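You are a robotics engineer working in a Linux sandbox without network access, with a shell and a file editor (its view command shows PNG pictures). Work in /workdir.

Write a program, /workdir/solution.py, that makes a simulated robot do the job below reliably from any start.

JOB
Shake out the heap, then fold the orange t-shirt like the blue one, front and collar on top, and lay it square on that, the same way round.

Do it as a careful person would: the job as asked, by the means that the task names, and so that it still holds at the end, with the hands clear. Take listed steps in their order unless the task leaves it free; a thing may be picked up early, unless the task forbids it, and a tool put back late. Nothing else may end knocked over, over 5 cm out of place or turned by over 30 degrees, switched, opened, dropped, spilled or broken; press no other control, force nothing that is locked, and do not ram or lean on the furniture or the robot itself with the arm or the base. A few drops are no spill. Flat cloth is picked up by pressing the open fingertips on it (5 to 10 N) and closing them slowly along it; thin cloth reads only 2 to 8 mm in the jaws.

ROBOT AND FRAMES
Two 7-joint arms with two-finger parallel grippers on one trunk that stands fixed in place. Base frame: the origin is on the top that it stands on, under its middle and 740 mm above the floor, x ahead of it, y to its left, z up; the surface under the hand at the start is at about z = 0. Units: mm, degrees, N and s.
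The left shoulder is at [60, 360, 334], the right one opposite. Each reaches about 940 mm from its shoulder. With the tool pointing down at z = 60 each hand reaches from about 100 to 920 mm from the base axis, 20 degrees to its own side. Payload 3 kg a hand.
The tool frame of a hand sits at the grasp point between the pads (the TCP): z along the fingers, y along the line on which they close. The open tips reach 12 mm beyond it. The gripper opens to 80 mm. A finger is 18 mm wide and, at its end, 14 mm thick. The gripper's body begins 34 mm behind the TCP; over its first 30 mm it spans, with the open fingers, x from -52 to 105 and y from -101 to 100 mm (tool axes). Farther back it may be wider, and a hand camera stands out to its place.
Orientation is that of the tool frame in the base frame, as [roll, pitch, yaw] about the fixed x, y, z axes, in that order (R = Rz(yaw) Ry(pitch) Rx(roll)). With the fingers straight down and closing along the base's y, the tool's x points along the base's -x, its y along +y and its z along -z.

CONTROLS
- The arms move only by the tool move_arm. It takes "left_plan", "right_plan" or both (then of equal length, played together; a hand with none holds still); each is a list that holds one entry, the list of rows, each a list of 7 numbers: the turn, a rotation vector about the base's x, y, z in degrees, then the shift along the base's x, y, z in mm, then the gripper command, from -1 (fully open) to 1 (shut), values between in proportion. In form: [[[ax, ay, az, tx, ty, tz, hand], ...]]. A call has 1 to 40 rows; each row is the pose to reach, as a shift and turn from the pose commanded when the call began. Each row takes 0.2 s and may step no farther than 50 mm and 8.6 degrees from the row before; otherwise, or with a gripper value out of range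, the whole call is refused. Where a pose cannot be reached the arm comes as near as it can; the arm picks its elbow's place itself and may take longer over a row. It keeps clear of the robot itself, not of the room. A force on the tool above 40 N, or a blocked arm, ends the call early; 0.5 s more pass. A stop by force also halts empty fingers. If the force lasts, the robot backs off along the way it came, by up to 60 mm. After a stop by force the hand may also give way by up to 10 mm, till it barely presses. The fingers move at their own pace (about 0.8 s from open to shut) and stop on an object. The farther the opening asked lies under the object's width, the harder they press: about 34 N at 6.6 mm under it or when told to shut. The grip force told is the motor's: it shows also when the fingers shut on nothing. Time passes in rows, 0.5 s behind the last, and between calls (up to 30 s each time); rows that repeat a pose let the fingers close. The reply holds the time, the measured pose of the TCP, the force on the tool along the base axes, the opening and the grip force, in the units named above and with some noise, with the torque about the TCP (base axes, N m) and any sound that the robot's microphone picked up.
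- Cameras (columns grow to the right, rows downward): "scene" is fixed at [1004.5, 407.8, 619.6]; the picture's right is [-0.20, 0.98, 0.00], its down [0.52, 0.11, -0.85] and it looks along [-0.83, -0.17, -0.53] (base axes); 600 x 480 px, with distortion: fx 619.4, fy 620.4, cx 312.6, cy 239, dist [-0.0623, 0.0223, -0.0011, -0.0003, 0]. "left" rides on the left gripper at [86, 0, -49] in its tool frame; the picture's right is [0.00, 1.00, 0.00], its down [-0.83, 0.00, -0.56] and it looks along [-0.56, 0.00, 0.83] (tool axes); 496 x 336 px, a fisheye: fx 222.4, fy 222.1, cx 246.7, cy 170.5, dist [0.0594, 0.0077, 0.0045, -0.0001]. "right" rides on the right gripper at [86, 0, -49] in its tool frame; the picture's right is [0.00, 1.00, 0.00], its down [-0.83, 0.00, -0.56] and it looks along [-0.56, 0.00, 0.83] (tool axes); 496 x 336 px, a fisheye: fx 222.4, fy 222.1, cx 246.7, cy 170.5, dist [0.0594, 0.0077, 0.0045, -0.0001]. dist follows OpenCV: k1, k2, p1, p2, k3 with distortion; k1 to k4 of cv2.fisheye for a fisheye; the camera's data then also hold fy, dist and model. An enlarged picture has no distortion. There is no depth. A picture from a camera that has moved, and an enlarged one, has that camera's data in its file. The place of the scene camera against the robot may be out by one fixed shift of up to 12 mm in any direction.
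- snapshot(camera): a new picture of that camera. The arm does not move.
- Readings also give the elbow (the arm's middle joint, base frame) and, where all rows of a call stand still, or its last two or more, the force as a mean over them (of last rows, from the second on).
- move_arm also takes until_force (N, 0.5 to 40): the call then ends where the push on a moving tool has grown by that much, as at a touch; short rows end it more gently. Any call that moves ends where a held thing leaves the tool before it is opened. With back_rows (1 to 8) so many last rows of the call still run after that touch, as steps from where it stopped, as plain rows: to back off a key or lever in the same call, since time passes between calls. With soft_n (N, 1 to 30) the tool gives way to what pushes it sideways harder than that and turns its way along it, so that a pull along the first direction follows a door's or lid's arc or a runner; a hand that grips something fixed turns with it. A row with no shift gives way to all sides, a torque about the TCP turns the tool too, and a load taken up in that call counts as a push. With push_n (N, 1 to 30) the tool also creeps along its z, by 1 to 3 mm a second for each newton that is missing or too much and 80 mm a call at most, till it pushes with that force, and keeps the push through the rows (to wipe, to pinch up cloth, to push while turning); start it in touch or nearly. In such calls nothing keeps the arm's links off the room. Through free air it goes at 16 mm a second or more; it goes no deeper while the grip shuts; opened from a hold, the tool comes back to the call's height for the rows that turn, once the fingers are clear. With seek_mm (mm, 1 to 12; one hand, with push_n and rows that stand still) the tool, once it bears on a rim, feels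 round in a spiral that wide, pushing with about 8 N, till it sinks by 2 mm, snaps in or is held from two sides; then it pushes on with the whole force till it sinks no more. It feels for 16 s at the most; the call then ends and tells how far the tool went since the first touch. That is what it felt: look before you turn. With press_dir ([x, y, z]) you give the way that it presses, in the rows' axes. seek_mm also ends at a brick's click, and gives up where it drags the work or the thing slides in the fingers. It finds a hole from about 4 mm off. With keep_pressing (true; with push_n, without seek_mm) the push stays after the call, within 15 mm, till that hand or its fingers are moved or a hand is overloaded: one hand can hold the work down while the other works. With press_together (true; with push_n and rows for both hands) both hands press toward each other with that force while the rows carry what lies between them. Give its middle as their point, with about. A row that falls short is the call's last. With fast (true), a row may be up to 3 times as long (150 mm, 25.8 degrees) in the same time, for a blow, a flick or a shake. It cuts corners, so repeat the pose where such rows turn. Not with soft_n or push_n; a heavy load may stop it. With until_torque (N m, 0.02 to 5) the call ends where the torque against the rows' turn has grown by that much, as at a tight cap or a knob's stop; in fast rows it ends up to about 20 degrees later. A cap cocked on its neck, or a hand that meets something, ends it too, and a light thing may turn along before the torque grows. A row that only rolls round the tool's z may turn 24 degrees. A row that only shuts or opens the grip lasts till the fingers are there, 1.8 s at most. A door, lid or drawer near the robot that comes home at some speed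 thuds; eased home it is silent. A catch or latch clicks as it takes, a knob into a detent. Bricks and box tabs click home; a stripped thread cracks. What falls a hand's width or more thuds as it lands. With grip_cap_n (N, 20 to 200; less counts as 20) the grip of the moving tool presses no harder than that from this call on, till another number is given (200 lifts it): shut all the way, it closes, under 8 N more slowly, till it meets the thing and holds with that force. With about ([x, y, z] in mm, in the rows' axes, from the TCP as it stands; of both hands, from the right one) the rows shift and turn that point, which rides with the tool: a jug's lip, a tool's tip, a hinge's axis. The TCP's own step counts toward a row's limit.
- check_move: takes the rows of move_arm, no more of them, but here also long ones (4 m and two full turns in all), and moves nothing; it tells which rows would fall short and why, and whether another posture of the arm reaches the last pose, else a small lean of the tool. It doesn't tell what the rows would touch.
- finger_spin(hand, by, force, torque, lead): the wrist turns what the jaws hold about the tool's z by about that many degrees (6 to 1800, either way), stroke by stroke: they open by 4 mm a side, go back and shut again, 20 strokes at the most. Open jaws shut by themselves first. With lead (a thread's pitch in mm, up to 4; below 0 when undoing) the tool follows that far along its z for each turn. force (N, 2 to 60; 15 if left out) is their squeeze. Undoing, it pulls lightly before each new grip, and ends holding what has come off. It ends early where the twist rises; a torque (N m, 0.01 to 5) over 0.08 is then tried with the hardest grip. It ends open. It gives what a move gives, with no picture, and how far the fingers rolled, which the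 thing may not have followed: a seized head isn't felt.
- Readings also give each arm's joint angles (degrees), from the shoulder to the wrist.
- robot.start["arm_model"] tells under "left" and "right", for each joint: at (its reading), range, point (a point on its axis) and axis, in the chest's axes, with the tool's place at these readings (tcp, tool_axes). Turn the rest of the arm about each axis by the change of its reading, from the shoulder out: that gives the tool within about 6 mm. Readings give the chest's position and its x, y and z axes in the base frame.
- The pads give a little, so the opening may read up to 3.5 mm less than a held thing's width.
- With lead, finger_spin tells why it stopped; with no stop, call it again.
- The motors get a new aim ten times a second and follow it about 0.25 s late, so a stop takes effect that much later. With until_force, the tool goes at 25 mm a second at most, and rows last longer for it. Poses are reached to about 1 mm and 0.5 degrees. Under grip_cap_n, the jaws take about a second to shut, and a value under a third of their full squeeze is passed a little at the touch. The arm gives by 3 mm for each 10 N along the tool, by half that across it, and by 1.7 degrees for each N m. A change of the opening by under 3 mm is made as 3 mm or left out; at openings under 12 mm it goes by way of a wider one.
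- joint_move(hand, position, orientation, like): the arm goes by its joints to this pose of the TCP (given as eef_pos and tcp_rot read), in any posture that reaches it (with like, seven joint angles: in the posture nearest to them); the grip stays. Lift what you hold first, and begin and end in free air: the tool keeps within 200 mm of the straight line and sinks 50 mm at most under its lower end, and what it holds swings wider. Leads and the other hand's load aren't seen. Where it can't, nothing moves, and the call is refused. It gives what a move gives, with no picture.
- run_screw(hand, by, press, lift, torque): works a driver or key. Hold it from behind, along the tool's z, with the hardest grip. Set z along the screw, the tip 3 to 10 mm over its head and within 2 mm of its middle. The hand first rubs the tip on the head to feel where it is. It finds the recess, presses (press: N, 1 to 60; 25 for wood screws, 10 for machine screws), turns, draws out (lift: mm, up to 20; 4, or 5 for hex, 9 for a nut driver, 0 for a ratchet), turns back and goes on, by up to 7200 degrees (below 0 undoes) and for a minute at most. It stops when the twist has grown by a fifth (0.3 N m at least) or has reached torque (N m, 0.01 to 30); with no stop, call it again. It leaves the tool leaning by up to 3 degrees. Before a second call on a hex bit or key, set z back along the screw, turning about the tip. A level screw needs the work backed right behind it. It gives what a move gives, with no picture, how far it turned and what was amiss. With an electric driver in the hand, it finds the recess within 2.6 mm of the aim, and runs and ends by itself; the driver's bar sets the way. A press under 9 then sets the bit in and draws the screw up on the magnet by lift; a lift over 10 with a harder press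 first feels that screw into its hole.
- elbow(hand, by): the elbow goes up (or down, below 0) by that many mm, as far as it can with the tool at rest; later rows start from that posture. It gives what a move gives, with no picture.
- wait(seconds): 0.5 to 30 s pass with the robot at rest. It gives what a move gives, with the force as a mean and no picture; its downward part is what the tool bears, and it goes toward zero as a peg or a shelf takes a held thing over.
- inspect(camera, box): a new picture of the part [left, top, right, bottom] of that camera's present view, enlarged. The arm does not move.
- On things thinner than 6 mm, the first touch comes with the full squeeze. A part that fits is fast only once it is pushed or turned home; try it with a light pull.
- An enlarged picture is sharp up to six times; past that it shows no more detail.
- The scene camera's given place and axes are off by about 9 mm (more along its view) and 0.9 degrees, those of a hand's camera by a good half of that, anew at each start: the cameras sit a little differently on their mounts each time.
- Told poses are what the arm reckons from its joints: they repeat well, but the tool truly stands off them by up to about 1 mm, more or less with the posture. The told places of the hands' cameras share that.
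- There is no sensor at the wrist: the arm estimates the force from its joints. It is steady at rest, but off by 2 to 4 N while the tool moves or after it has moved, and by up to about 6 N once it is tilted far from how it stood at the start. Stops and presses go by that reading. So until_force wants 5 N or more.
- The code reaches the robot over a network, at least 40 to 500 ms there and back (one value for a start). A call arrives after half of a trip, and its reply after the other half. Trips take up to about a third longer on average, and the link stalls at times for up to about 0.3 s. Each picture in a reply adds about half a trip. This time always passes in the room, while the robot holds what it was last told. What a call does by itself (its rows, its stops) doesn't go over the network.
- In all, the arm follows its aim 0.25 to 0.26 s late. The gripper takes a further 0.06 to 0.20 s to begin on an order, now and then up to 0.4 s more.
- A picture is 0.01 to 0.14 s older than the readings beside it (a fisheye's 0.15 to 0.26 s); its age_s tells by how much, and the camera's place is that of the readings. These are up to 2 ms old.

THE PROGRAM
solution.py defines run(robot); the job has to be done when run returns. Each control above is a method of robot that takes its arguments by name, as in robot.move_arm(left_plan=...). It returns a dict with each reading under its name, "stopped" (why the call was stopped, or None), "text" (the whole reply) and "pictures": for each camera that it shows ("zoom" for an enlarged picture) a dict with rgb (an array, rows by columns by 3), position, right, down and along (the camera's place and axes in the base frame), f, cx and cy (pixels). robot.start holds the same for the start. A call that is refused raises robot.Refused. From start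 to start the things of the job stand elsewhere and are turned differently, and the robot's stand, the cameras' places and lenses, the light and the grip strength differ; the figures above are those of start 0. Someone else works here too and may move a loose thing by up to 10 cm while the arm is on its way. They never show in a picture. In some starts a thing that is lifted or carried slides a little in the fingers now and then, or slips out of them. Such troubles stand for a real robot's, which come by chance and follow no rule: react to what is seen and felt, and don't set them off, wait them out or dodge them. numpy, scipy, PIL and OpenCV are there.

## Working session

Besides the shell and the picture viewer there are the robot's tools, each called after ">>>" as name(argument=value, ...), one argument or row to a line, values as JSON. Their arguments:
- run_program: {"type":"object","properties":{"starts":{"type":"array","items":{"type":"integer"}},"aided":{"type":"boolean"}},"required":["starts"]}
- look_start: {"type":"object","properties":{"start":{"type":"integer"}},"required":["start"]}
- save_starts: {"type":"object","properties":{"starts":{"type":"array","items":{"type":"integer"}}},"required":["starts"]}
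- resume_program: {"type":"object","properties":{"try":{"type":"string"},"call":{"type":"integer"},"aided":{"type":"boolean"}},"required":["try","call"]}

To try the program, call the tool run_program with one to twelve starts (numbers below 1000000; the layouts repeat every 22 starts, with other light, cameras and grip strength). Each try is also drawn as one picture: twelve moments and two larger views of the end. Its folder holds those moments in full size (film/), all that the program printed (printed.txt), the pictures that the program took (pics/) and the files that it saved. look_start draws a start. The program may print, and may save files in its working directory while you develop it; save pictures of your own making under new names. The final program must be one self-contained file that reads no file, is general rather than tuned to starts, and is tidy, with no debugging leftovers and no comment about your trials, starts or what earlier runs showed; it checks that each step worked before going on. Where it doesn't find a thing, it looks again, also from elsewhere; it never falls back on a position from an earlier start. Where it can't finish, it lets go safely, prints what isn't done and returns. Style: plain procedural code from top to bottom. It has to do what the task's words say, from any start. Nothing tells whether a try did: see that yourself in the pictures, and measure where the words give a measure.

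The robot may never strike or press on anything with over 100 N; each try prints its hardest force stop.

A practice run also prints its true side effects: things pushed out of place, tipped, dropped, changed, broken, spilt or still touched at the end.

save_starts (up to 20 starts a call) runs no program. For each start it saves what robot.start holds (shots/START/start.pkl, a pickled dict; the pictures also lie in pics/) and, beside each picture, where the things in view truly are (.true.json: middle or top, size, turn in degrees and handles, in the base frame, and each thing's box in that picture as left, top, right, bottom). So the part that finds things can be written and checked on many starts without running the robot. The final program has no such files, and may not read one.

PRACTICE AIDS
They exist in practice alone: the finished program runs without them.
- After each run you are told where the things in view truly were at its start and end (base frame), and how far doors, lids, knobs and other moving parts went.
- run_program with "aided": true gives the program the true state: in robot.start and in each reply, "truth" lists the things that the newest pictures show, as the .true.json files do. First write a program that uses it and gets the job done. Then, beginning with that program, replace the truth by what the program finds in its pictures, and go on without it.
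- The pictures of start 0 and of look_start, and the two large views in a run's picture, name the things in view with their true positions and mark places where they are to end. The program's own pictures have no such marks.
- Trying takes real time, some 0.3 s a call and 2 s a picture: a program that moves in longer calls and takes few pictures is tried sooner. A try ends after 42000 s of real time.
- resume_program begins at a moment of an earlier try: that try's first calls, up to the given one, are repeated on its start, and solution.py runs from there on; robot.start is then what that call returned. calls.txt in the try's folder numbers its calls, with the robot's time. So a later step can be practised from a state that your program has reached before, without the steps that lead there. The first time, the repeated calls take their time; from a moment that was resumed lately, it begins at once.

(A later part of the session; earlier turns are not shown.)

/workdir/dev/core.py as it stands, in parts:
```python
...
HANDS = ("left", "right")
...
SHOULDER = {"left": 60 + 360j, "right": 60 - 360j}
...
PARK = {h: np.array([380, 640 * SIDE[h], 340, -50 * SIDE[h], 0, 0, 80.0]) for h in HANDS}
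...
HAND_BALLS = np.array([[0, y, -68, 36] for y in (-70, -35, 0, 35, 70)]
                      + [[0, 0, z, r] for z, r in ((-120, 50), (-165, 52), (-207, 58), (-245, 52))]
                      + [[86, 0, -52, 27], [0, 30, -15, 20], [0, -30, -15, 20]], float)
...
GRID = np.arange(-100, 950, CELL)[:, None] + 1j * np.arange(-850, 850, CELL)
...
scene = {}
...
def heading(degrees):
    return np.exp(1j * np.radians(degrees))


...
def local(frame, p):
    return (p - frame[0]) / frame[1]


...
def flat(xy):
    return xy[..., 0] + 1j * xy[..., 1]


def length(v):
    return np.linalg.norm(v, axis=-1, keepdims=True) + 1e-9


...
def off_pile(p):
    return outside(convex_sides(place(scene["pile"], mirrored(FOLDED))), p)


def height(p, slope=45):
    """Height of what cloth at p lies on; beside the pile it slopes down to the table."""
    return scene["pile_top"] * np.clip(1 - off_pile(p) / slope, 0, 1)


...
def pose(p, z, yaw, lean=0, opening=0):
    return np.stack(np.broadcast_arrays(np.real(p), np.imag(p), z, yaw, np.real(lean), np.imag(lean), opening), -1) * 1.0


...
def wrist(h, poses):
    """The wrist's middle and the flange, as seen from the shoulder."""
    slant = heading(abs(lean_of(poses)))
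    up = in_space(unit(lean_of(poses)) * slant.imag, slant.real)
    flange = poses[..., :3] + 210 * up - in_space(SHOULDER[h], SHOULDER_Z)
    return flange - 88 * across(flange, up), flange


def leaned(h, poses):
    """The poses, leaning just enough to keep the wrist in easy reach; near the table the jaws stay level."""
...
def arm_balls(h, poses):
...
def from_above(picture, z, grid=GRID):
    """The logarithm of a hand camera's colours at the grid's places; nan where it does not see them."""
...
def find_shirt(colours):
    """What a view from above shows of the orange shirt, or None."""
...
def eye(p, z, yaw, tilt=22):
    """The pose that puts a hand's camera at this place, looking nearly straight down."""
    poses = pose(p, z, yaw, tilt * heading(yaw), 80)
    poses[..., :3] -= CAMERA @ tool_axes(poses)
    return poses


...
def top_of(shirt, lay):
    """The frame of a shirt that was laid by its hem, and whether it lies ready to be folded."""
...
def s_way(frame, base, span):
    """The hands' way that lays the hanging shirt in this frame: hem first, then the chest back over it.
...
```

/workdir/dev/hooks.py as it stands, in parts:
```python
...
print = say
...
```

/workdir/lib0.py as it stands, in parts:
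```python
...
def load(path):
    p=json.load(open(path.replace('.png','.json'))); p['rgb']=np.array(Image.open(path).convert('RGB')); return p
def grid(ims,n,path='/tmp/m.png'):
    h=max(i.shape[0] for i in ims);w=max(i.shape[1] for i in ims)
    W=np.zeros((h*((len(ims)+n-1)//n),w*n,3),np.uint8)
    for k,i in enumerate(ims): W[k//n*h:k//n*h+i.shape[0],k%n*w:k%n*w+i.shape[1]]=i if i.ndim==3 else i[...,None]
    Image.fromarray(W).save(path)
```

```bash
cd /workdir && cat > /tmp/e.py <<'E'
import pickle,sys,numpy as np,glob,re
G={}; exec(open('/workdir/dev/core.py').read(),G); globals().update(G)
SC=pickle.load(open('/workdir/dev/scenes.pkl','rb'))
for h,p in (('right',[283,-229,257,109,8,2,0]),('right',[300,-220,150,112,10,2,0]),('right',[127,-127,166,98,24,10,0]),('left',[93,127,166,-82,27,-13,0]),('right',[157,-159,140,98,28,10,0]),('right',[260,-130,440,90,0,0,0]),('left',[358,268,440,-30,0,0,0]),('left',PARK['left'])):
    p=leaned(h,np.array(p,float)); b=arm_balls(h,p)[0]; w=wrist(h,p)[0]
    print(h,p.round(),'elbow',b[len(HAND_BALLS)].round(),'rel',(flat(b[len(HAND_BALLS)])-SHOULDER[h]).round(),'wrist',w.round(),length(w).round())
for L in SC: print(L,np.angle(SC[L]['table'][0][0],deg=True).round(),SC[L]['table'][1].round())
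E
python3 /tmp/e.py; grep -l "something outside" runs/*/log.txt; grep -h "elbow off" runs/03[24]*/log.txt | head
```

```text
right [ 283. -229.  257.  109.    8.    2.    0.] elbow [ -88. -439.  615.] rel (-148-79j) wrist [177.  95. 143.] [246.]
right [ 300. -220.  150.  112.   10.    2.    0.] elbow [  23. -380.  658.] rel (-37-20j) wrist [200. 106.  38.] [230.]
right [ 127. -127.  166.   98.   24.   10.    0.] elbow [  30. -408.  656.] rel (-30-48j) wrist [120. 191.  49.] [231.]
left [ 93. 127. 166. -82.  27. -13.   0.] elbow [ 35. 407. 657.] rel (-25+47j) wrist [ 106. -199.   45.] [230.]
right [ 157. -159.  140.   98.   28.   10.    0.] elbow [  43. -379.  660.] rel (-17-19j) wrist [152. 169.  25.] [228.]
right [ 260. -130.  440.   90.    0.    0.    0.] elbow [ -54. -491.  611.] rel (-114-131j) wrist [142. 164. 316.] [383.]
left [358. 268. 440. -30.   0.   0.   0.] elbow [-100.  409.  615.] rel (-160+49j) wrist [214. -66. 316.] [387.]
left [380. 640. 340. -50.   0.   0.  80.] elbow [ 30. 333. 658.] rel (-30-27j) wrist [254. 222. 216.] [400.]
0 45.0 [646. 257. 257. 525.]
1 45.0 [371. 257. 405. 700.]
2 44.0 [521. 260. 255. 798.]
3 45.0 [449. 257. 257. 431.]
5 45.0 [548. 257. 257. 530.]
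6 45.0 [598. 257. 257. 530.]
7 45.0 [550. 257. 257. 481.]
9 45.0 [548. 257. 257. 429.]
10 0.0 [728. 545.  70. 710.]
12 45.0 [546. 257. 257. 428.]
14 45.0 [550. 257. 257. 527.]
19 46.0 [544. 255. 260. 532.]
runs/019_start31/log.txt
runs/034_start100/log.txt
   elbow off left 157 [269.0, -68.0, 535.0, -112.0, 0.0, 0.0, 0.0] [-14.4, -33.6, 56.4, 102.2, 27.1, 97.5, -71.7]
   elbow off left 138 [195.0, -31.0, 535.0, -120.0, 0.0, 0.0, 0.0] [15.6, -34.6, 38.5, 112.8, 20.4, 95.7, -69.2]
   elbow off left 143 [269.0, -68.0, 535.0, -112.0, 0.0, 0.0, 0.0] [-10.9, -31.2, 54.8, 102.9, 25.3, 95.9, -70.1]
   elbow off left 259 [290.0, 115.0, 155.0, -90.0, 0.0, 0.0, 34.0] [-67.9, 48.2, 102.2, 162.1, -64.1, 53.9, 0.4]
   elbow off left 140 [315.0, 184.0, 405.0, -90.0, 0.0, 0.0, 0.0] [2.2, -51.6, 24.1, 147.6, 19.0, 81.8, -75.2]
```

```bash
cd /workdir && ls runs/034_start100/pics | head -12; python3 - <<'E'
from lib0 import *
import glob
fs=[f for f in sorted(glob.glob('runs/034_start100/pics/*.png')) if 'scene' not in f][:8]
grid([np.array(Image.open(f).convert('RGB')) for f in fs],3)
E
```

```text
000_left.json
000_left.png
000_right.json
000_right.png
000_scene.json
000_scene.png
005_left.json
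005_left.png
006_right.json
006_right.png
011_left.json
011_left.png
```

View /tmp/m.png

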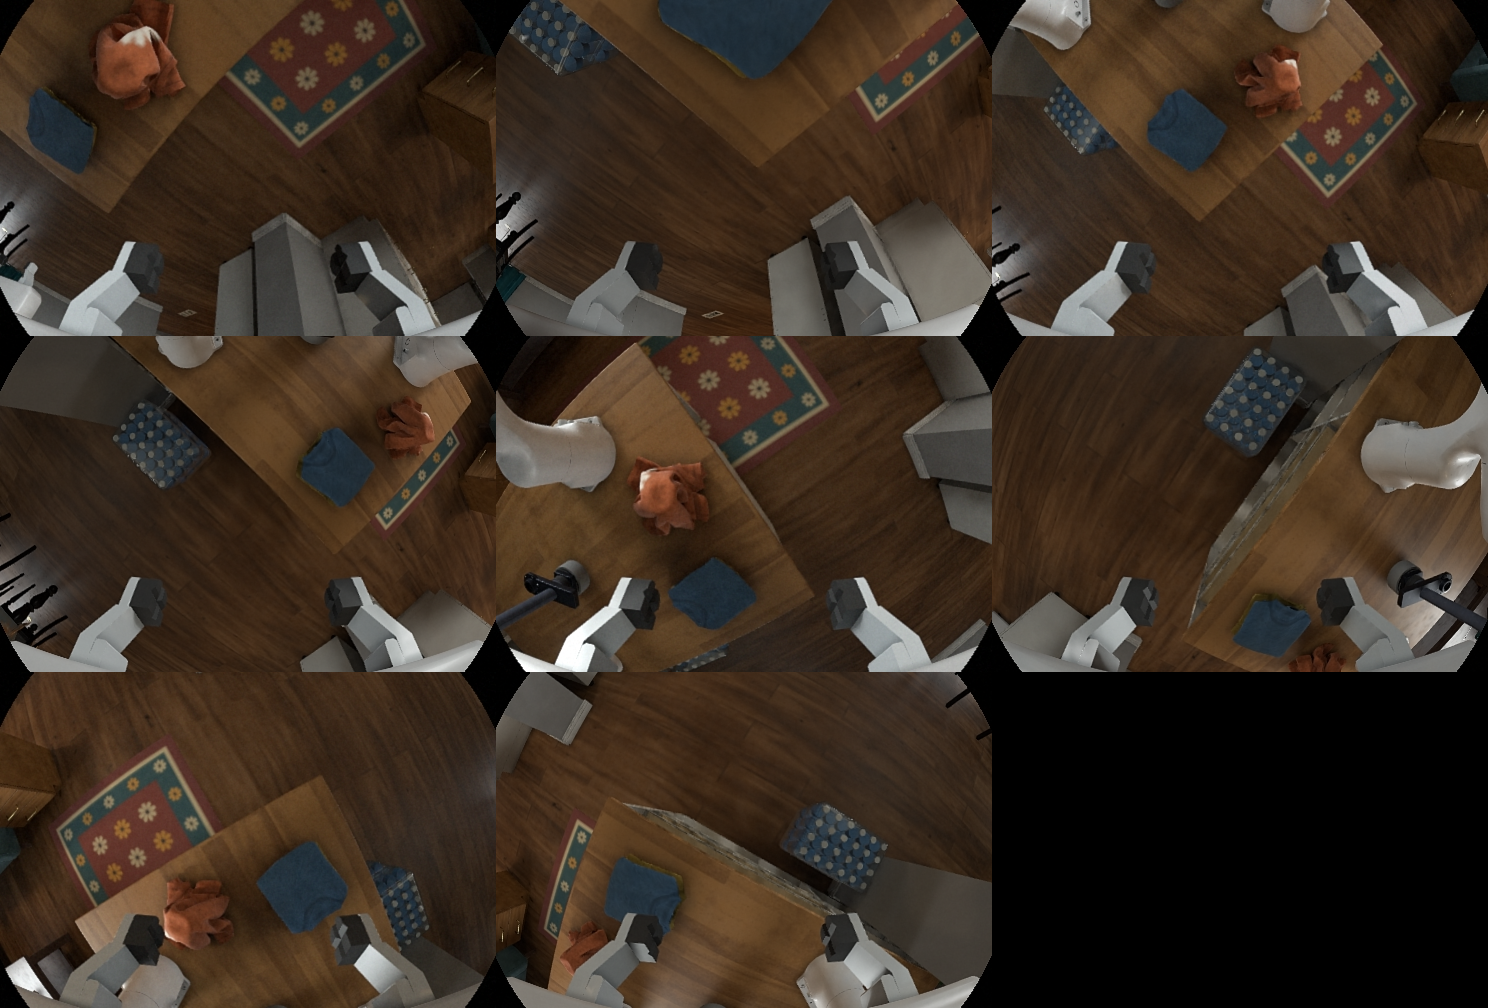

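```bash
cd /workdir && cat > /tmp/e.py <<'E'
import pickle,sys,numpy as np,glob,re
G={}; exec(open('/workdir/dev/core.py').read(),G); globals().update(G)
h='right'
print('z\\r',*[f'{r:5d}' for r in range(240,520,30)])
for z in (15,100,150,200,250,300,350,400,450,535,600):
    o=[]
    for r in range(240,520,30):
        p=leaned(h,pose(SHOULDER[h]+r*heading(35),z,100)); b=arm_balls(h,p)[0][len(HAND_BALLS)]
        o.append(-((flat(b)-SHOULDER[h])/heading(35)).real)
    print(f'{z:3d}',*[f'{x:5.0f}' for x in o])
for p, z, yaw, tilt in ((400 + 200j, 620, 0, 22), (430 + 400j, 500, -80, 22), (520 + 230j, 520, -165, 30)):
    q=leaned(h,eye(p.real - 1j * p.imag, z, -yaw, tilt)); b=arm_balls(h,q)[0][len(HAND_BALLS)]; print(q.round(),(flat(b)-SHOULDER[h]).round())
E
python3 /tmp/e.py; grep -B4 -A1 "something outside" runs/019_start31/log.txt | cut -c1-250; grep -il "wall" runs/*/printed.txt | head
```

```text
z\r   240   270   300   330   360   390   420   450   480   510
 15  -161  -162  -167  -172  -180  -188  -198  -208  -218  -229
100   -24   -28   -38   -56   -78   -98  -117  -136  -154  -171
150    50    46    35    11   -19   -46   -70   -94  -116  -137
200   120   107    97    66    32     0   -29   -56   -81  -106
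250   182   176   143   106    70    37     6   -24   -52   -79
300   207   203   167   131    97    63    31     1   -29   -57
350   212   210   178   145   113    80    49    18   -12   -42
400   211   210   181   151   120    89    58    28    -2   -32
450   204   205   178   149   120    91    61    31     1   -29
535   182   185   160   134   107    80    51    22    -8   -39
600   158   161   138   113    87    59    31     2   -29   -61
[ 461. -200.  542.    0.   22.    0.   80.] (45+13j)
[ 441. -340.  422.   80.    4.   22.   80.] (-65-22j)
[ 472. -217.  435.  165.  -29.    8.   80.] (-98-58j)
   elbow off right 279 [308.0, -202.0, 533.0, 90.0, 0.0, 0.0, 0.0] [-80.6, 62.4, 148.3, 126.1, -29.3, 109.5, -17.8]
   release t=54 r[419, 238, 22, 90, 0] op 4.0
step broken off: stopped in row 8 (right hand): the force on the tool passed its limit at 79 N (the readings are from after the stop); the commanded pose is now the measured one
   put_down t=58 l[430, 36, 448, -45, -20] op 79.9 r[470, -343, 297, 51, 1] op 79.9 ["left joints allow a turn about the tool's z of: [200.0, -120.0]", "right joints allow a turn about the tool's z of: [160.0, -210.0]", 'the right forearm leant on so
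step broken off: stopped in row 1 (right hand): the arm was blocked (forearm on something outside); the commanded pose is now the measured one
   put_down t=61 l[430, 36, 449, -45, -20] op 79.9 r[469, -344, 298, 51, 0] op 79.9 ["left joints allow a turn about the tool's z of: [200.0, -120.0]", "right joints allow a turn about the tool's z of: [160.0, -210.0]", 'the right forearm leant on so
step broken off: stopped in row 1 (right hand): the arm was blocked (forearm on something outside); the commanded pose is now the measured one
   put_down t=63 l[430, 35, 449, -45, -19] op 79.9 r[468, -344, 298, 51, 0] op 79.9 ["left joints allow a turn about the tool's z of: [200.0, -120.0]", "right joints allow a turn about the tool's z of: [160.0, -210.0]", 'the right forearm leant on so
step broken off: stopped in row 1 (right hand): the arm was blocked (forearm on something outside); the commanded pose is now the measured one
   put_down t=66 l[430, 34, 450, -45, -19] op 79.9 r[468, -344, 298, 51, 0] op 79.9 ["left joints allow a turn about the tool's z of: [200.0, -120.0]", "right joints allow a turn about the tool's z of: [160.0, -210.0]", 'the right forearm leant on so
step broken off: stopped in row 1 (right hand): the arm was blocked (forearm on something outside); the commanded pose is now the measured one
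   put_down t=68 l[429, 33, 451, -44, -19] op 79.9 r[468, -344, 299, 51, 0] op 79.9 ["left joints allow a turn about the tool's z of: [200.0, -120.0]", "right joints allow a turn about the tool's z of: [160.0, -210.0]", 'the right forearm leant on so
step broken off: stopped in row 1 (right hand): the arm was blocked (forearm on something outside); the commanded pose is now the measured one
   put_down t=70 l[429, 34, 452, -44, -19] op 79.9 r[467, -344, 299, 51, 0] op 79.9 ["left joints allow a turn about the tool's z of: [200.0, -120.0]", "right joints allow a turn about the tool's z of: [160.0, -210.0]", 'the right forearm leant on so
step broken off: stopped in row 1 (right hand): the arm was blocked (forearm on something outside); the commanded pose is now the measured one
   put_down t=73 l[429, 33, 452, -44, -19] op 79.9 r[467, -344, 299, 51, 0] op 79.9 ["left joints allow a turn about the tool's z of: [200.0, -120.0]", "right joints allow a turn about the tool's z of: [160.0, -210.0]", 'the right forearm leant on so
step broken off: stopped in row 1 (right hand): the arm was blocked (forearm on something outside); the commanded pose is now the measured one
   put_down t=75 l[428, 32, 452, -44, -20] op 79.9 r[467, -344, 299, 51, 0] op 79.9 ["left joints allow a turn about the tool's z of: [200.0, -120.0]", "right joints allow a turn about the tool's z of: [160.0, -210.0]", 'the right forearm leant on so
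step broken off: stopped in row 1 (right hand): the arm was blocked (forearm on something outside); the commanded pose is now the measured one
   put_down t=77 l[429, 32, 453, -44, -19] op 79.9 r[466, -344, 299, 51, 0] op 79.9 ["left joints allow a turn about the tool's z of: [200.0, -120.0]", "right joints allow a turn about the tool's z of: [160.0, -210.0]", 'the right forearm leant on so
step broken off: stopped in row 1 (right hand): the arm was blocked (forearm on something outside); the commanded pose is now the measured one
   put_down t=80 l[428, 32, 454, -44, -20] op 79.9 r[466, -344, 300, 51, 0] op 79.9 ["left joints allow a turn about the tool's z of: [200.0, -120.0]", "right joints allow a turn about the tool's z of: [160.0, -210.0]", 'the right forearm leant on so
step broken off: stopped in row 1 (right hand): the arm was blocked (forearm on something outside); the commanded pose is now the measured one
   put_down t=82 l[427, 31, 453, -44, -20] op 79.9 r[466, -344, 300, 51, 0] op 79.9 ["left joints allow a turn about the tool's z of: [200.0, -120.0]", "right joints allow a turn about the tool's z of: [160.0, -210.0]", 'the right forearm leant on so
step broken off: stopped in row 1 (right hand): the arm was blocked (forearm on something outside); the commanded pose is now the measured one
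   put_down t=84 l[428, 32, 454, -44, -20] op 79.9 r[466, -344, 300, 51, 0] op 79.9 ["left joints allow a turn about the tool's z of: [200.0, -120.0]", "right joints allow a turn about the tool's z of: [160.0, -210.0]", 'the right forearm leant on so
step broken off: stopped in row 1 (right hand): the arm was blocked (forearm on something outside); the commanded pose is now the measured one
   put_down t=86 l[428, 32, 454, -44, -20] op 79.9 r[465, -343, 301, 52, 0] op 79.9 ["left joints allow a turn about the tool's z of: [200.0, -120.0]", "right joints allow a turn about the tool's z of: [160.0, -210.0]", 'the right forearm leant on so
step broken off: stopped in row 1 (right hand): the arm was blocked (forearm on something outside); the commanded pose is now the measured one
   put_down t=89 l[427, 30, 454, -44, -20] op 79.9 r[465, -342, 302, 52, 0] op 79.9 ["left joints allow a turn about the tool's z of: [200.0, -120.0]", "right joints allow a turn about the tool's z of: [160.0, -210.0]", 'the right forearm leant on so
step broken off: stopped in row 1 (right hand): the arm was blocked (forearm on something outside); the commanded pose is now the measured one
   put_down t=91 l[427, 30, 454, -44, -20] op 79.9 r[465, -342, 302, 52, -1] op 79.9 ["left joints allow a turn about the tool's z of: [200.0, -120.0]", "right joints allow a turn about the tool's z of: [160.0, -210.0]", 'the right forearm leant on s
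step broken off: stopped in row 1 (right hand): the arm was blocked (forearm on something outside); the commanded pose is now the measured one
   put_down t=94 l[427, 30, 456, -44, -20] op 79.9 r[464, -342, 302, 52, -1] op 79.9 ["left joints allow a turn about the tool's z of: [200.0, -120.0]", "right joints allow a turn about the tool's z of: [160.0, -210.0]", 'the right forearm leant on s
step broken off: stopped in row 1 (right hand): the arm was blocked (forearm on something outside); the commanded pose is now the measured one
   put_down t=97 l[424, 23, 458, -44, -20] op 79.9 r[458, -348, 304, 52, -1] op 79.9 ["left joints allow a turn about the tool's z of: [200.0, -110.0]", "right joints allow a turn about the tool's z of: [160.0, -210.0]", 'the right forearm leant on s
step broken off: stopped in row 1 (right hand): the arm was blocked (forearm on something outside); the commanded pose is now the measured one
   put_down t=100 l[420, 15, 460, -44, -20] op 79.9 r[452, -358, 306, 50, -1] op 79.9 ["left joints allow a turn about the tool's z of: [210.0, -110.0]", "right joints allow a turn about the tool's z of: [160.0, -210.0]", 'the right forearm leant on 
step broken off: stopped in row 1 (right hand): the arm was blocked (forearm on something outside); the commanded pose is now the measured one
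   put_down t=102 l[420, 15, 460, -44, -21] op 79.9 r[452, -358, 306, 50, -1] op 79.9 ["left joints allow a turn about the tool's z of: [210.0, -110.0]", "right joints allow a turn about the tool's z of: [160.0, -210.0]", 'the right forearm leant on 
step broken off: stopped in row 1 (right hand): the arm was blocked (forearm on something outside); the commanded pose is now the measured one
   put_down t=104 l[420, 15, 460, -44, -21] op 79.9 r[451, -358, 306, 50, -2] op 79.9 ["left joints allow a turn about the tool's z of: [210.0, -110.0]", "right joints allow a turn about the tool's z of: [160.0, -210.0]", 'the right forearm leant on 
step broken off: stopped in row 1 (right hand): the arm was blocked (forearm on something outside); the commanded pose is now the measured one
   put_down t=107 l[421, 14, 460, -44, -21] op 79.9 r[451, -358, 306, 51, -2] op 79.9 ["left joints allow a turn about the tool's z of: [210.0, -110.0]", "right joints allow a turn about the tool's z of: [160.0, -210.0]", 'the right forearm leant on 
Not done: the orange t-shirt does not lie neatly folded on the blue one.
```

```bash
cd /workdir && grep -B2 -A3 "TEXT" runs/034_start{100,89}/log.txt | cut -c1-400 | head -60; grep -c TEXT runs/03*/log.txt | grep -v ":0"
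```

```text
runs/034_start100/log.txt-   hang [[[19, -6, 102], [45, -9, 87], [-22, 6, 324], [27, 87, 337], [-26, -20, 423], [-1, 0, 282]]]
runs/034_start100/log.txt-   pile (414,55)@-127 [([415.0, 55.0, 30.0], 143.0), ([418.0, 45.0, 10.0], 140.0)]
runs/034_start100/log.txt:   TEXT  arm can: row 17 (row 17: the arm would meet the other arm; short by 5.0 mm and 0.0 degrees) right_eef_pos: [459.1, -19.2, 114.9] right_tcp_rot: [179.6, 9.9, -37.5] right_wrist_force: [0.2, 2.5, -0.5] right_torque: [-0.23, 0.12, -0.04] right_opening: 1.6 right
runs/034_start100/log.txt-step broken off: a hand fell short
runs/034_start100/log.txt-   recover t=381 c=151 l[332, 80, 120, -37, 0, 0] op 3.2 r[459, -19, 115, 143, 8, -6] op 1.6 ['[z16.7 F5', '3.4]', '[z16.6 F6', '1.6]']
runs/034_start100/log.txt:   TEXT he arm can: row 5 (row 5: the arm would meet the other arm; short by 12.0 mm and 0.0 degrees) right_eef_pos: [459.1, -19.1, 114.7] right_tcp_rot: [179.8, 10.1, -37.2] right_wrist_force: [0.6, 0.8, -1.1] right_torque: [-0.02, 0.08, -0.07] right_opening: 1.6 rig
runs/034_start100/log.txt-while letting go: a hand fell short
runs/034_start100/log.txt-time limit
runs/034_start100/log.txt-end t=388 c=154 real=2747
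--
runs/034_start89/log.txt-   REFUSED joint_move it found no way there; nothing moved [379.8721098804345, -8.309163355682376, 148.4]
runs/034_start89/log.txt-   pinch t=133 c=56 r[380, -8, 15, 30, 0, 0] op 3.7 [z16.1 F0 3.7]
runs/034_start89/log.txt:   TEXT he arm can: row 3 (row 3: the arm would meet the other arm; short by 23.0 mm and 0.0 degrees) right_eef_pos: [369.4, -52.8, 209.5] right_tcp_rot: [-179.9, 0.3, -123.2] right_wrist_force: [-0.9, 0.1, -1.4] right_torque: [0.06, -0.14, -0.07] right_opening: 3.7 r
runs/034_start89/log.txt-step broken off: a hand fell short
runs/034_start89/log.txt-   recover t=135 c=57 l[203, 39, 229, -60, 0, 0] op 4.4 r[369, -53, 210, 57, 0, 0] op 3.7 ['[z16.1 F0', '3.7]']
runs/034_start89/log.txt-step broken off: no room for the move
runs/034_start100/log.txt:2
runs/034_start89/log.txt:1
```

```bash
cd /workdir && cat > /tmp/e.py <<'E'
import pickle,sys,numpy as np,glob,re
G={}; exec(open('/workdir/dev/core.py').read(),G); globals().update(G)
def cl(l,r):
    a,b=arm_balls('left',np.array(l+[0],float)),arm_balls('right',np.array(r+[0],float))
    D=np.linalg.norm(a[0][:,None]-b[0][None],axis=-1)-a[1][:,None]-b[1]
    n=len(HAND_BALLS); i,j=np.unravel_index(D.argmin(),D.shape)
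    arm=list(range(7,9))+list(range(n,len(D))); E=D[np.ix_(arm,arm)]; k,m=np.unravel_index(E.argmin(),E.shape)
    print(l,r,'all',D.min().round(),i,j,'arm',E.min().round(),arm[k],arm[m], a[0][arm[k]].round(), b[0][arm[m]].round())
cl([332, 80, 120, -37, 0, 0],[459, -19, 115, 143, 8, -6])
cl([203, 39, 229, -60, 0, 0],[369, -53, 210, 57, 0, 0])
print('ok ones')
cl([252, 105, 16, -92, 0, 0],[247, -47, 15, 88, 0, 0])
cl([273, 95, 16, -93, 0, 0],[266, -55, 15, 87, 0, 0])
cl([583, 33, 16, -91, 0, 10],[581, -111, 15, 89, 0, -10])
scene.update(pile_top=41)
for L,c,a in ((0,535-2j,-134),(7,430-2j,-137),(14,492-23j,-134),(12,414+55j,-127),(3,394+12j,-120),(9,419+40j,-150)):
    scene['pile']=(c,heading(a)); w=s_way(scene['pile'],41,150); print(L)
    for k in (0,4,8): cl(*[leaned(h,w[h][k])[:6].round().astype(int).tolist() for h in HANDS])
E
python3 /tmp/e.py; grep -h -A2 "would meet" runs/02[6-9]*/log.txt runs/03[0-3]*/log.txt | cut -c1-250 | head; cat dev/kin.py | head -40
```

```text
[332, 80, 120, -37, 0, 0] [459, -19, 115, 143, 8, -6] all 70.0 7 17 arm 70.0 7 17 [332.  80. 327.] [418. -94. 326.]
[203, 39, 229, -60, 0, 0] [369, -53, 210, 57, 0, 0] all 30.0 4 4 arm 62.0 7 17 [203.  39. 436.] [ 307. -115.  420.]
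ok ones
[252, 105, 16, -92, 0, 0] [247, -47, 15, 88, 0, 0] all 36.0 7 7 arm 36.0 7 7 [252. 105. 223.] [247. -47. 222.]
[273, 95, 16, -93, 0, 0] [266, -55, 15, 87, 0, 0] all 34.0 7 7 arm 34.0 7 7 [273.  95. 223.] [266. -55. 222.]
[583, 33, 16, -91, 0, 10] [581, -111, 15, 89, 0, -10] all 86.0 5 5 arm 100.0 7 7 [583.  69. 220.] [ 581. -147.  219.]
0
[453, 5, 446, -44, -7, 7] [545, -84, 446, 136, 7, -7] all 69.0 5 5 arm 74.0 7 17 [428.  30. 650.] [ 496. -156.  656.]
[588, 145, 206, -44, -7, 7] [680, 56, 206, 136, 7, -7] all 69.0 5 5 arm 75.0 7 17 [563. 170. 410.] [631. -17. 416.]
[444, 19, 81, -44, -7, 7] [559, -92, 81, 136, 7, -7] all 92.0 7 17 arm 92.0 7 17 [419.  44. 285.] [ 505. -154.  293.]
7
[348, 9, 446, -47, -5, 6] [436, -84, 446, 133, 6, -7] all 64.0 5 5 arm 73.0 7 7 [330.  31. 651.] [ 458. -109.  650.]
[490, 142, 206, -47, -7, 7] [578, 48, 206, 133, 7, -7] all 70.0 5 5 arm 84.0 7 7 [465. 167. 410.] [603.  23. 410.]
[340, 24, 81, -47, -4, 4] [449, -93, 81, 133, 7, -7] all 89.0 7 17 arm 89.0 7 17 [326.  38. 287.] [ 398. -162.  292.]
14
[410, -16, 446, -44, -7, 7] [502, -105, 446, 136, 7, -7] all 69.0 5 5 arm 75.0 7 17 [385.   9. 650.] [ 453. -178.  656.]
[545, 124, 206, -44, -7, 7] [637, 35, 206, 136, 7, -7] all 69.0 5 5 arm 76.0 7 17 [520. 149. 410.] [589. -38. 416.]
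[401, -2, 81, -44, -7, 7] [516, -113, 81, 136, 7, -7] all 92.0 7 17 arm 92.0 7 17 [376.  23. 285.] [ 462. -175.  293.]
12
[332, 52, 446, -37, -2, 2] [434, -25, 446, 143, 8, -6] all 55.0 5 5 arm 58.0 7 7 [325.  59. 653.] [463. -47. 650.]
[448, 207, 206, -37, -3, 2] [551, 130, 206, 143, 8, -6] all 57.0 5 5 arm 60.0 7 17 [437. 214. 413.] [516.  48. 415.]
[321, 65, 81, -37, 0, 0] [449, -31, 81, 143, 8, -6] all 66.0 7 17 arm 66.0 7 17 [321.  65. 288.] [ 407. -104.  292.]
3
[313, -1, 446, -30, -5, 3] [423, -65, 446, 150, 8, -5] all 53.0 7 17 arm 53.0 7 17 [295.  10. 652.] [ 387. -142.  657.]
[410, 167, 206, -30, -1, 1] [520, 103, 206, 150, 9, -5] all 45.0 7 17 arm 45.0 7 17 [406. 171. 413.] [489.  24. 417.]
[301, 10, 81, -30, -4, 2] [439, -70, 81, 150, 9, -5] all 66.0 7 17 arm 66.0 7 17 [287.  17. 287.] [ 399. -136.  295.]
9
[342, 69, 446, -60, -1, 2] [406, -41, 446, 120, 5, -9] all 53.0 5 5 arm 56.0 7 7 [338.  76. 653.] [424. -73. 650.]
[510, 166, 206, -60, -5, 9] [574, 56, 206, 120, 5, -9] all 70.0 5 5 arm 85.0 7 7 [492. 198. 410.] [592.  24. 410.]
[337, 85, 81, -60, 0, 0] [417, -53, 81, 120, 5, -9] all 81.0 7 7 arm 81.0 7 7 [337.  85. 288.] [435. -85. 285.]
 lean 0 right hand would fall short: row 22 (row 22: the arm would meet the other arm; short by 5.0 mm and 0.0 degrees; no clear posture reaches the last pose from here; it does with the tool turned by [11.0, 11.0, 0.0] degrees about the base axes) |
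 lean 10 every row is in reach | model [(160, 85), (140, 68), (120, 51), (100, 35)]
420 140 at l[290, 110, 200, -40, 0, 0] op 80.0 r[550, -109, 200, 140, 0, 0] op 80.0
--
(400, 500) right hand would fall short: row 16, 17, 18, 19, 20, 21 (row 16: the arm would meet the other arm; short by 13.0 mm and 0.0 degrees; no clear posture reaches the last pose from here) | model [146. 139. 133. 128. 124. 118. 112. 107. 103. 10
  47.  32.  19.   7.  -2. -15. -27.]
(364, 664) right hand would fall short: row 18, 19, 20, 21 (row 18: the arm is stretched; short by 10.0 mm and 0.0 degrees; no clear posture reaches the last pose from here) | model [146. 139. 133. 128. 124. 118. 112. 107. 103. 101.  95.  89.  85.  8
import numpy as np, pickle
from scipy.spatial.transform import Rotation as Rot
AM=pickle.load(open('/workdir/shots/0/start.pkl','rb'))['arm_model']
def rodr(a,t):
    K=np.array([[0,-a[2],a[1]],[a[2],0,-a[0]],[-a[1],a[0],0]]); return np.eye(3)+np.sin(t)*K+(1-np.cos(t))*K@K
def fk(h,q):
    m=AM[h]; R=np.eye(3); p=np.array([0,0,334.]); P=[];A=[]
    for j in range(7):
        a=np.array(m['axis'][j]);a=a/np.linalg.norm(a); c=np.array(m['point'][j])
        P.append(R@c+p);A.append(R@a)
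        r=rodr(a,np.radians(q[j]-m['at'][j])); p=p+R@(c-r@c); R=R@r
    return R@np.array(m['tcp'])+p, R@np.array(m['tool_axes']).T, np.array(P), np.array(A)
def ik(h,x,R,q,it=30):
    q=np.array(q,float); rg=np.array(AM[h]['range']); mid=rg.mean(1); half=(rg[:,1]-rg[:,0])/2
    for k in range(it):
        t,M,P,A=fk(h,q)
        e=np.r_[(x-t)/300,Rot.from_matrix(R@M.T).as_rotvec()]
        J=np.vstack([np.cross(A,t-P).T/300,A.T])
        s=(q-mid)/half
        w=np.where(np.abs(s)>.995,.02,1)
        Jw=J*w; Ji=Jw.T@np.linalg.inv(Jw@Jw.T+1e-4*np.eye(6))
        g=-.15*s**5*3; g[6]=0; g[2]-=.05*s[2]
        g=g*(k<it-4)
        d=w*(Ji@e)+(np.eye(7)-np.linalg.pinv(J,1e-2)@J)@g
        d=d/max(1,np.abs(d).max()/.3)
        q=np.clip(q+np.degrees(d),rg[:,0],rg[:,1])
    t,M,P,A=fk(h,q)
    return q,np.linalg.norm(x-t),np.degrees(Rot.from_matrix(R@M.T).magnitude()),np.min(np.minimum(q-rg[:,0],rg[:,1]-q))
HB=np.array([[0,y,z,r] for y in (-70,-35,0,35,70) for z,r in((-68,36),)]+[[86,0,-52,27],[50,0,-70,20],[0,0,-120,50],[0,0,-165,52],[0,0,-207,58],[0,0,-245,52],[0,0,-15,12],[0,30,-15,20],[0,-30,-15,20]],float)
def spheres(h,q):
    t,M,P,A=fk(h,q)
    s=[np.c_[t+HB[:,:3]@M.T,HB[:,3]]]
    for a,b,r in((P[3],P[4],66),(P[1],P[2],68)):
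        s.append(np.c_[a+(b-a)*np.linspace(0,1,7)[:,None],np.full(7,r)])
    s.append([[*P[0][:2],z,78] for z in (60,150,240)])
    return np.vstack(s)
def gap(a,b): return (np.linalg.norm(a[:,None,:3]-b[None,:,:3],axis=2)-a[:,None,3]-b[None,:,3]).min()
POLE=np.array([[0,0,z,55 if z<130 else 25] for z in range(30,900,30)],float)
```

```bash
cd /workdir && cat > dev/t9.py <<'E'
# top_of on all logged hem looks, against the truth
import pickle,sys,numpy as np,glob,re
G={}; exec(open('/workdir/dev/core.py').read(),G); globals().update(G)
for d in sorted(glob.glob('/workdir/runs/0[23]*_*')):
    if int(d.split('/')[-1][:3])<29: continue
    try: txt=open(d+'/log.txt').read()
    except: continue
    for m in re.finditer(r'^L(\d+) .*step=hem .*\n   fit.*\n   top (.*)',txt,re.M):
        S=pickle.load(open(f'{d}/s_{int(m[1]):02d}.pkl','rb')); scene.clear(); scene.update(S['scene'])
        T=[t for t in S['truth'] or [] if 'orange' in t['name'] and 'own_corners' in t]
        if not T: continue
        P=flat(np.array(T[0]['own_corners']+[T[0]['neck'],T[0]['centre']])); lay=S['last']
        sh=find_shirt(from_above(S['pic'],height(GRID)+4)); fr,ok=top_of(sh,lay)
        q=local(lay,P); r=local(fr,P)
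        print(d.split('/')[-1][:12].ljust(12),'neck in lay',np.round(q[4]),'centre',np.round(q[5]),'sleeves',np.round(q[2:4]),'| fit',np.round(local(lay,fr[0])),round(np.angle(fr[1]/lay[1],deg=True)),ok,'neck',np.round(r[4]),'c',np.round(r[5]),'pile',round(off_pile(P[4])))
E
python3 dev/t9.py
```

```text
029_start274 neck in lay (-5+9j) centre (-182+5j) sleeves [-71.+163.j -63.-146.j] | fit (-1+5j) 0 True neck (-4+4j) c (-181+0j) pile 203
029_start44  neck in lay (2-2j) centre (-171-9j) sleeves [-59.+141.j -66.-181.j] | fit (-0-6j) -1 True neck (2+4j) c (-171-7j) pile 71
029_start45  neck in lay (-3-23j) centre (-174-9j) sleeves [-87.-210.j -65.+203.j] | fit (6-22j) -4 False neck (-10-1j) c (-181-1j) pile 310
029_start45  neck in lay (7-14j) centre (-167-4j) sleeves [-37.+142.j -66.-163.j] | fit (5-26j) -8 True neck (-0+12j) c (-174-1j) pile 317
029_start46  neck in lay (-18+29j) centre (-191+13j) sleeves [-78.+158.j -80.-186.j] | fit (-11+23j) 3 True neck (-7+6j) c (-180-2j) pile 467
029_start46  neck in lay (-12+2j) centre (-188+1j) sleeves [-67.+154.j -93.-177.j] | fit (-6+2j) 0 True neck (-6-0j) c (-182-0j) pile 450
029_start47  neck in lay (17+10j) centre (-114+5j) sleeves [-39.+203.j -33.-148.j] | fit (26+7j) 2 True neck (-9+3j) c (-140+3j) pile 13
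029_start49  neck in lay (8+16j) centre (-167+17j) sleeves [-85.+228.j -77.-201.j] | fit (13+8j) -3 True neck (-5+8j) c (-180+0j) pile 105
029_start50  neck in lay (11+19j) centre (-159+10j) sleeves [-48.+132.j -54.-189.j] | fit (9+9j) -1 True neck (2+10j) c (-168-2j) pile 36
029_start50  neck in lay (7+40j) centre (-170+24j) sleeves [-107.+180.j  -68.-184.j] | fit (8+18j) -2 True neck (-1+22j) c (-178+1j) pile 114
029_start53  neck in lay (-175+205j) centre (-156+38j) sleeves [ -21.+103.j -196.+140.j] | fit (-34-3j) 3 False neck (-129+216j) c (-119+48j) pile 213
029_start58  neck in lay (-5-36j) centre (-153-16j) sleeves [-45.-148.j -65.+182.j] | fit (12-26j) -2 False neck (-16-11j) c (-165+3j) pile 63
029_start63  neck in lay (-24+57j) centre (-183+24j) sleeves [-128.+251.j  -66.-173.j] | fit (-11+52j) 9 True neck (-12+7j) c (-174-1j) pile 148
032_start296 neck in lay (-14+4j) centre (-178+2j) sleeves [-58.+160.j -88.-119.j] | fit (1+1j) 0 True neck (-15+3j) c (-179+0j) pile 201
032_start296 neck in lay (-41+49j) centre (-210+17j) sleeves [-158.+160.j  -89.-178.j] | fit (-33+51j) 8 False neck (-8-1j) c (-180-10j) pile 168
032_start66  neck in lay (-29+73j) centre (-193+38j) sleeves [-107.+203.j  -66.-155.j] | fit (-21+73j) 10 True neck (-8+1j) c (-175-3j) pile 94
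032_start67  neck in lay (-4+9j) centre (-175+5j) sleeves [-90.+224.j -56.-124.j] | fit (6+8j) 1 True neck (-10+1j) c (-180+1j) pile 438
032_start68  neck in lay (-211-65j) centre (-250+34j) sleeves [-320.+115.j -333.-139.j] | fit (-178-135j) -16 False neck (-51+59j) c (-116+143j) pile 283
032_start69  neck in lay (-7-11j) centre (-115-1j) sleeves [-64.-206.j -40.+146.j] | fit (25+0j) 0 False neck (-32-11j) c (-140-1j) pile 24
032_start69  neck in lay (11+9j) centre (-116+4j) sleeves [-12.+145.j -58.-177.j] | fit (17-33j) -12 True neck (-14+40j) c (-138+9j) pile 10
032_start71  neck in lay (14-28j) centre (-150-16j) sleeves [-68.-203.j -47.+155.j] | fit (21-23j) -2 False neck (-6-5j) c (-171+2j) pile 19
032_start72  neck in lay -5j centre (-165-6j) sleeves [-59.+168.j -68.-205.j] | fit (10-11j) -2 True neck (-10+6j) c (-175+1j) pile 17
032_start73  neck in lay (24+35j) centre (-127+24j) sleeves [-49.+197.j -63.-167.j] | fit (19+67j) 10 False neck (-1-32j) c (-151-17j) pile 23
032_start73  neck in lay (-2+2j) centre (-131+4j) sleeves [-36.+154.j -75.-195.j] | fit (18+16j) 2 True neck (-20-13j) c (-149-7j) pile 20
032_start80  neck in lay (10+13j) centre (-142-2j) sleeves [-31.+163.j -24.-169.j] | fit (8+11j) 4 True neck (2+2j) c (-151-3j) pile 12
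032_start85  neck in lay 16j centre (-169+6j) sleeves [-58.+178.j -66.-200.j] | fit (6+20j) 3 True neck (-6-4j) c (-175-5j) pile 22
034_start100 neck in lay (16+12j) centre (-132+9j) sleeves [-37.+157.j -41.-119.j] | fit (18+1j) -3 True neck (-3+12j) c (-151+2j) pile 9
034_start102 neck in lay (23+9j) centre (-134+8j) sleeves [-27.+208.j -27.-134.j] | fit (30-11j) -5 True neck (-8+20j) c (-165+5j) pile 2
034_start107 neck in lay (6+15j) centre (-155+8j) sleeves [-38.+142.j -61.-122.j] | fit (11+13j) 1 True neck (-5+2j) c (-166-2j) pile 16
034_start318 neck in lay (-9+7j) centre (-184+3j) sleeves [-78.+195.j -82.-199.j] | fit (-3+0j) 0 True neck (-6+7j) c (-181+2j) pile 190
034_start318 neck in lay (-23-17j) centre (-200-10j) sleeves [ -91.+189.j -105.-210.j] | fit (-24-24j) -5 True neck (1+7j) c (-176+0j) pile 229
034_start88  neck in lay (14+21j) centre (-161+3j) sleeves [-53.+148.j -64.-201.j] | fit (18+13j) 3 True neck (-3+8j) c (-179-2j) pile 27
034_start89  neck in lay (-12-3j) centre (-186-7j) sleeves [-89.+204.j -90.-216.j] | fit (-7-6j) 0 True neck (-5+2j) c (-178-2j) pile 424
034_start90  neck in lay (-5-3j) centre (-181-2j) sleeves [-83.+208.j -84.-201.j] | fit (1-6j) -1 True neck (-6+3j) c (-182+0j) pile 457
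034_start91  neck in lay (2+2j) centre (-106+4j) sleeves [ -6.+182.j -40.-195.j] | fit (38-42j) -13 True neck (-45+35j) c (-150+14j) pile 13
034_start92  neck in lay (6+16j) centre (-171+5j) sleeves [-89.+211.j -57.-201.j] | fit (6+19j) 4 True neck (-1-3j) c (-178-1j) pile 232
034_start93  neck in lay (19+17j) centre (-149+12j) sleeves [-29.+169.j -59.-196.j] | fit (26+8j) -2 True neck (-7+9j) c (-175-1j) pile 19
034_start95  neck in lay (18+12j) centre (-127+3j) sleeves [-31.+168.j -33.-143.j] | fit (20-2j) 0 True neck (-2+14j) c (-147+4j) pile 12
034_start97  neck in lay (-1+3j) centre (-128+2j) sleeves [-15.+152.j -56.-210.j] | fit (29-15j) -6 True neck (-32+15j) c (-158+1j) pile 19
```

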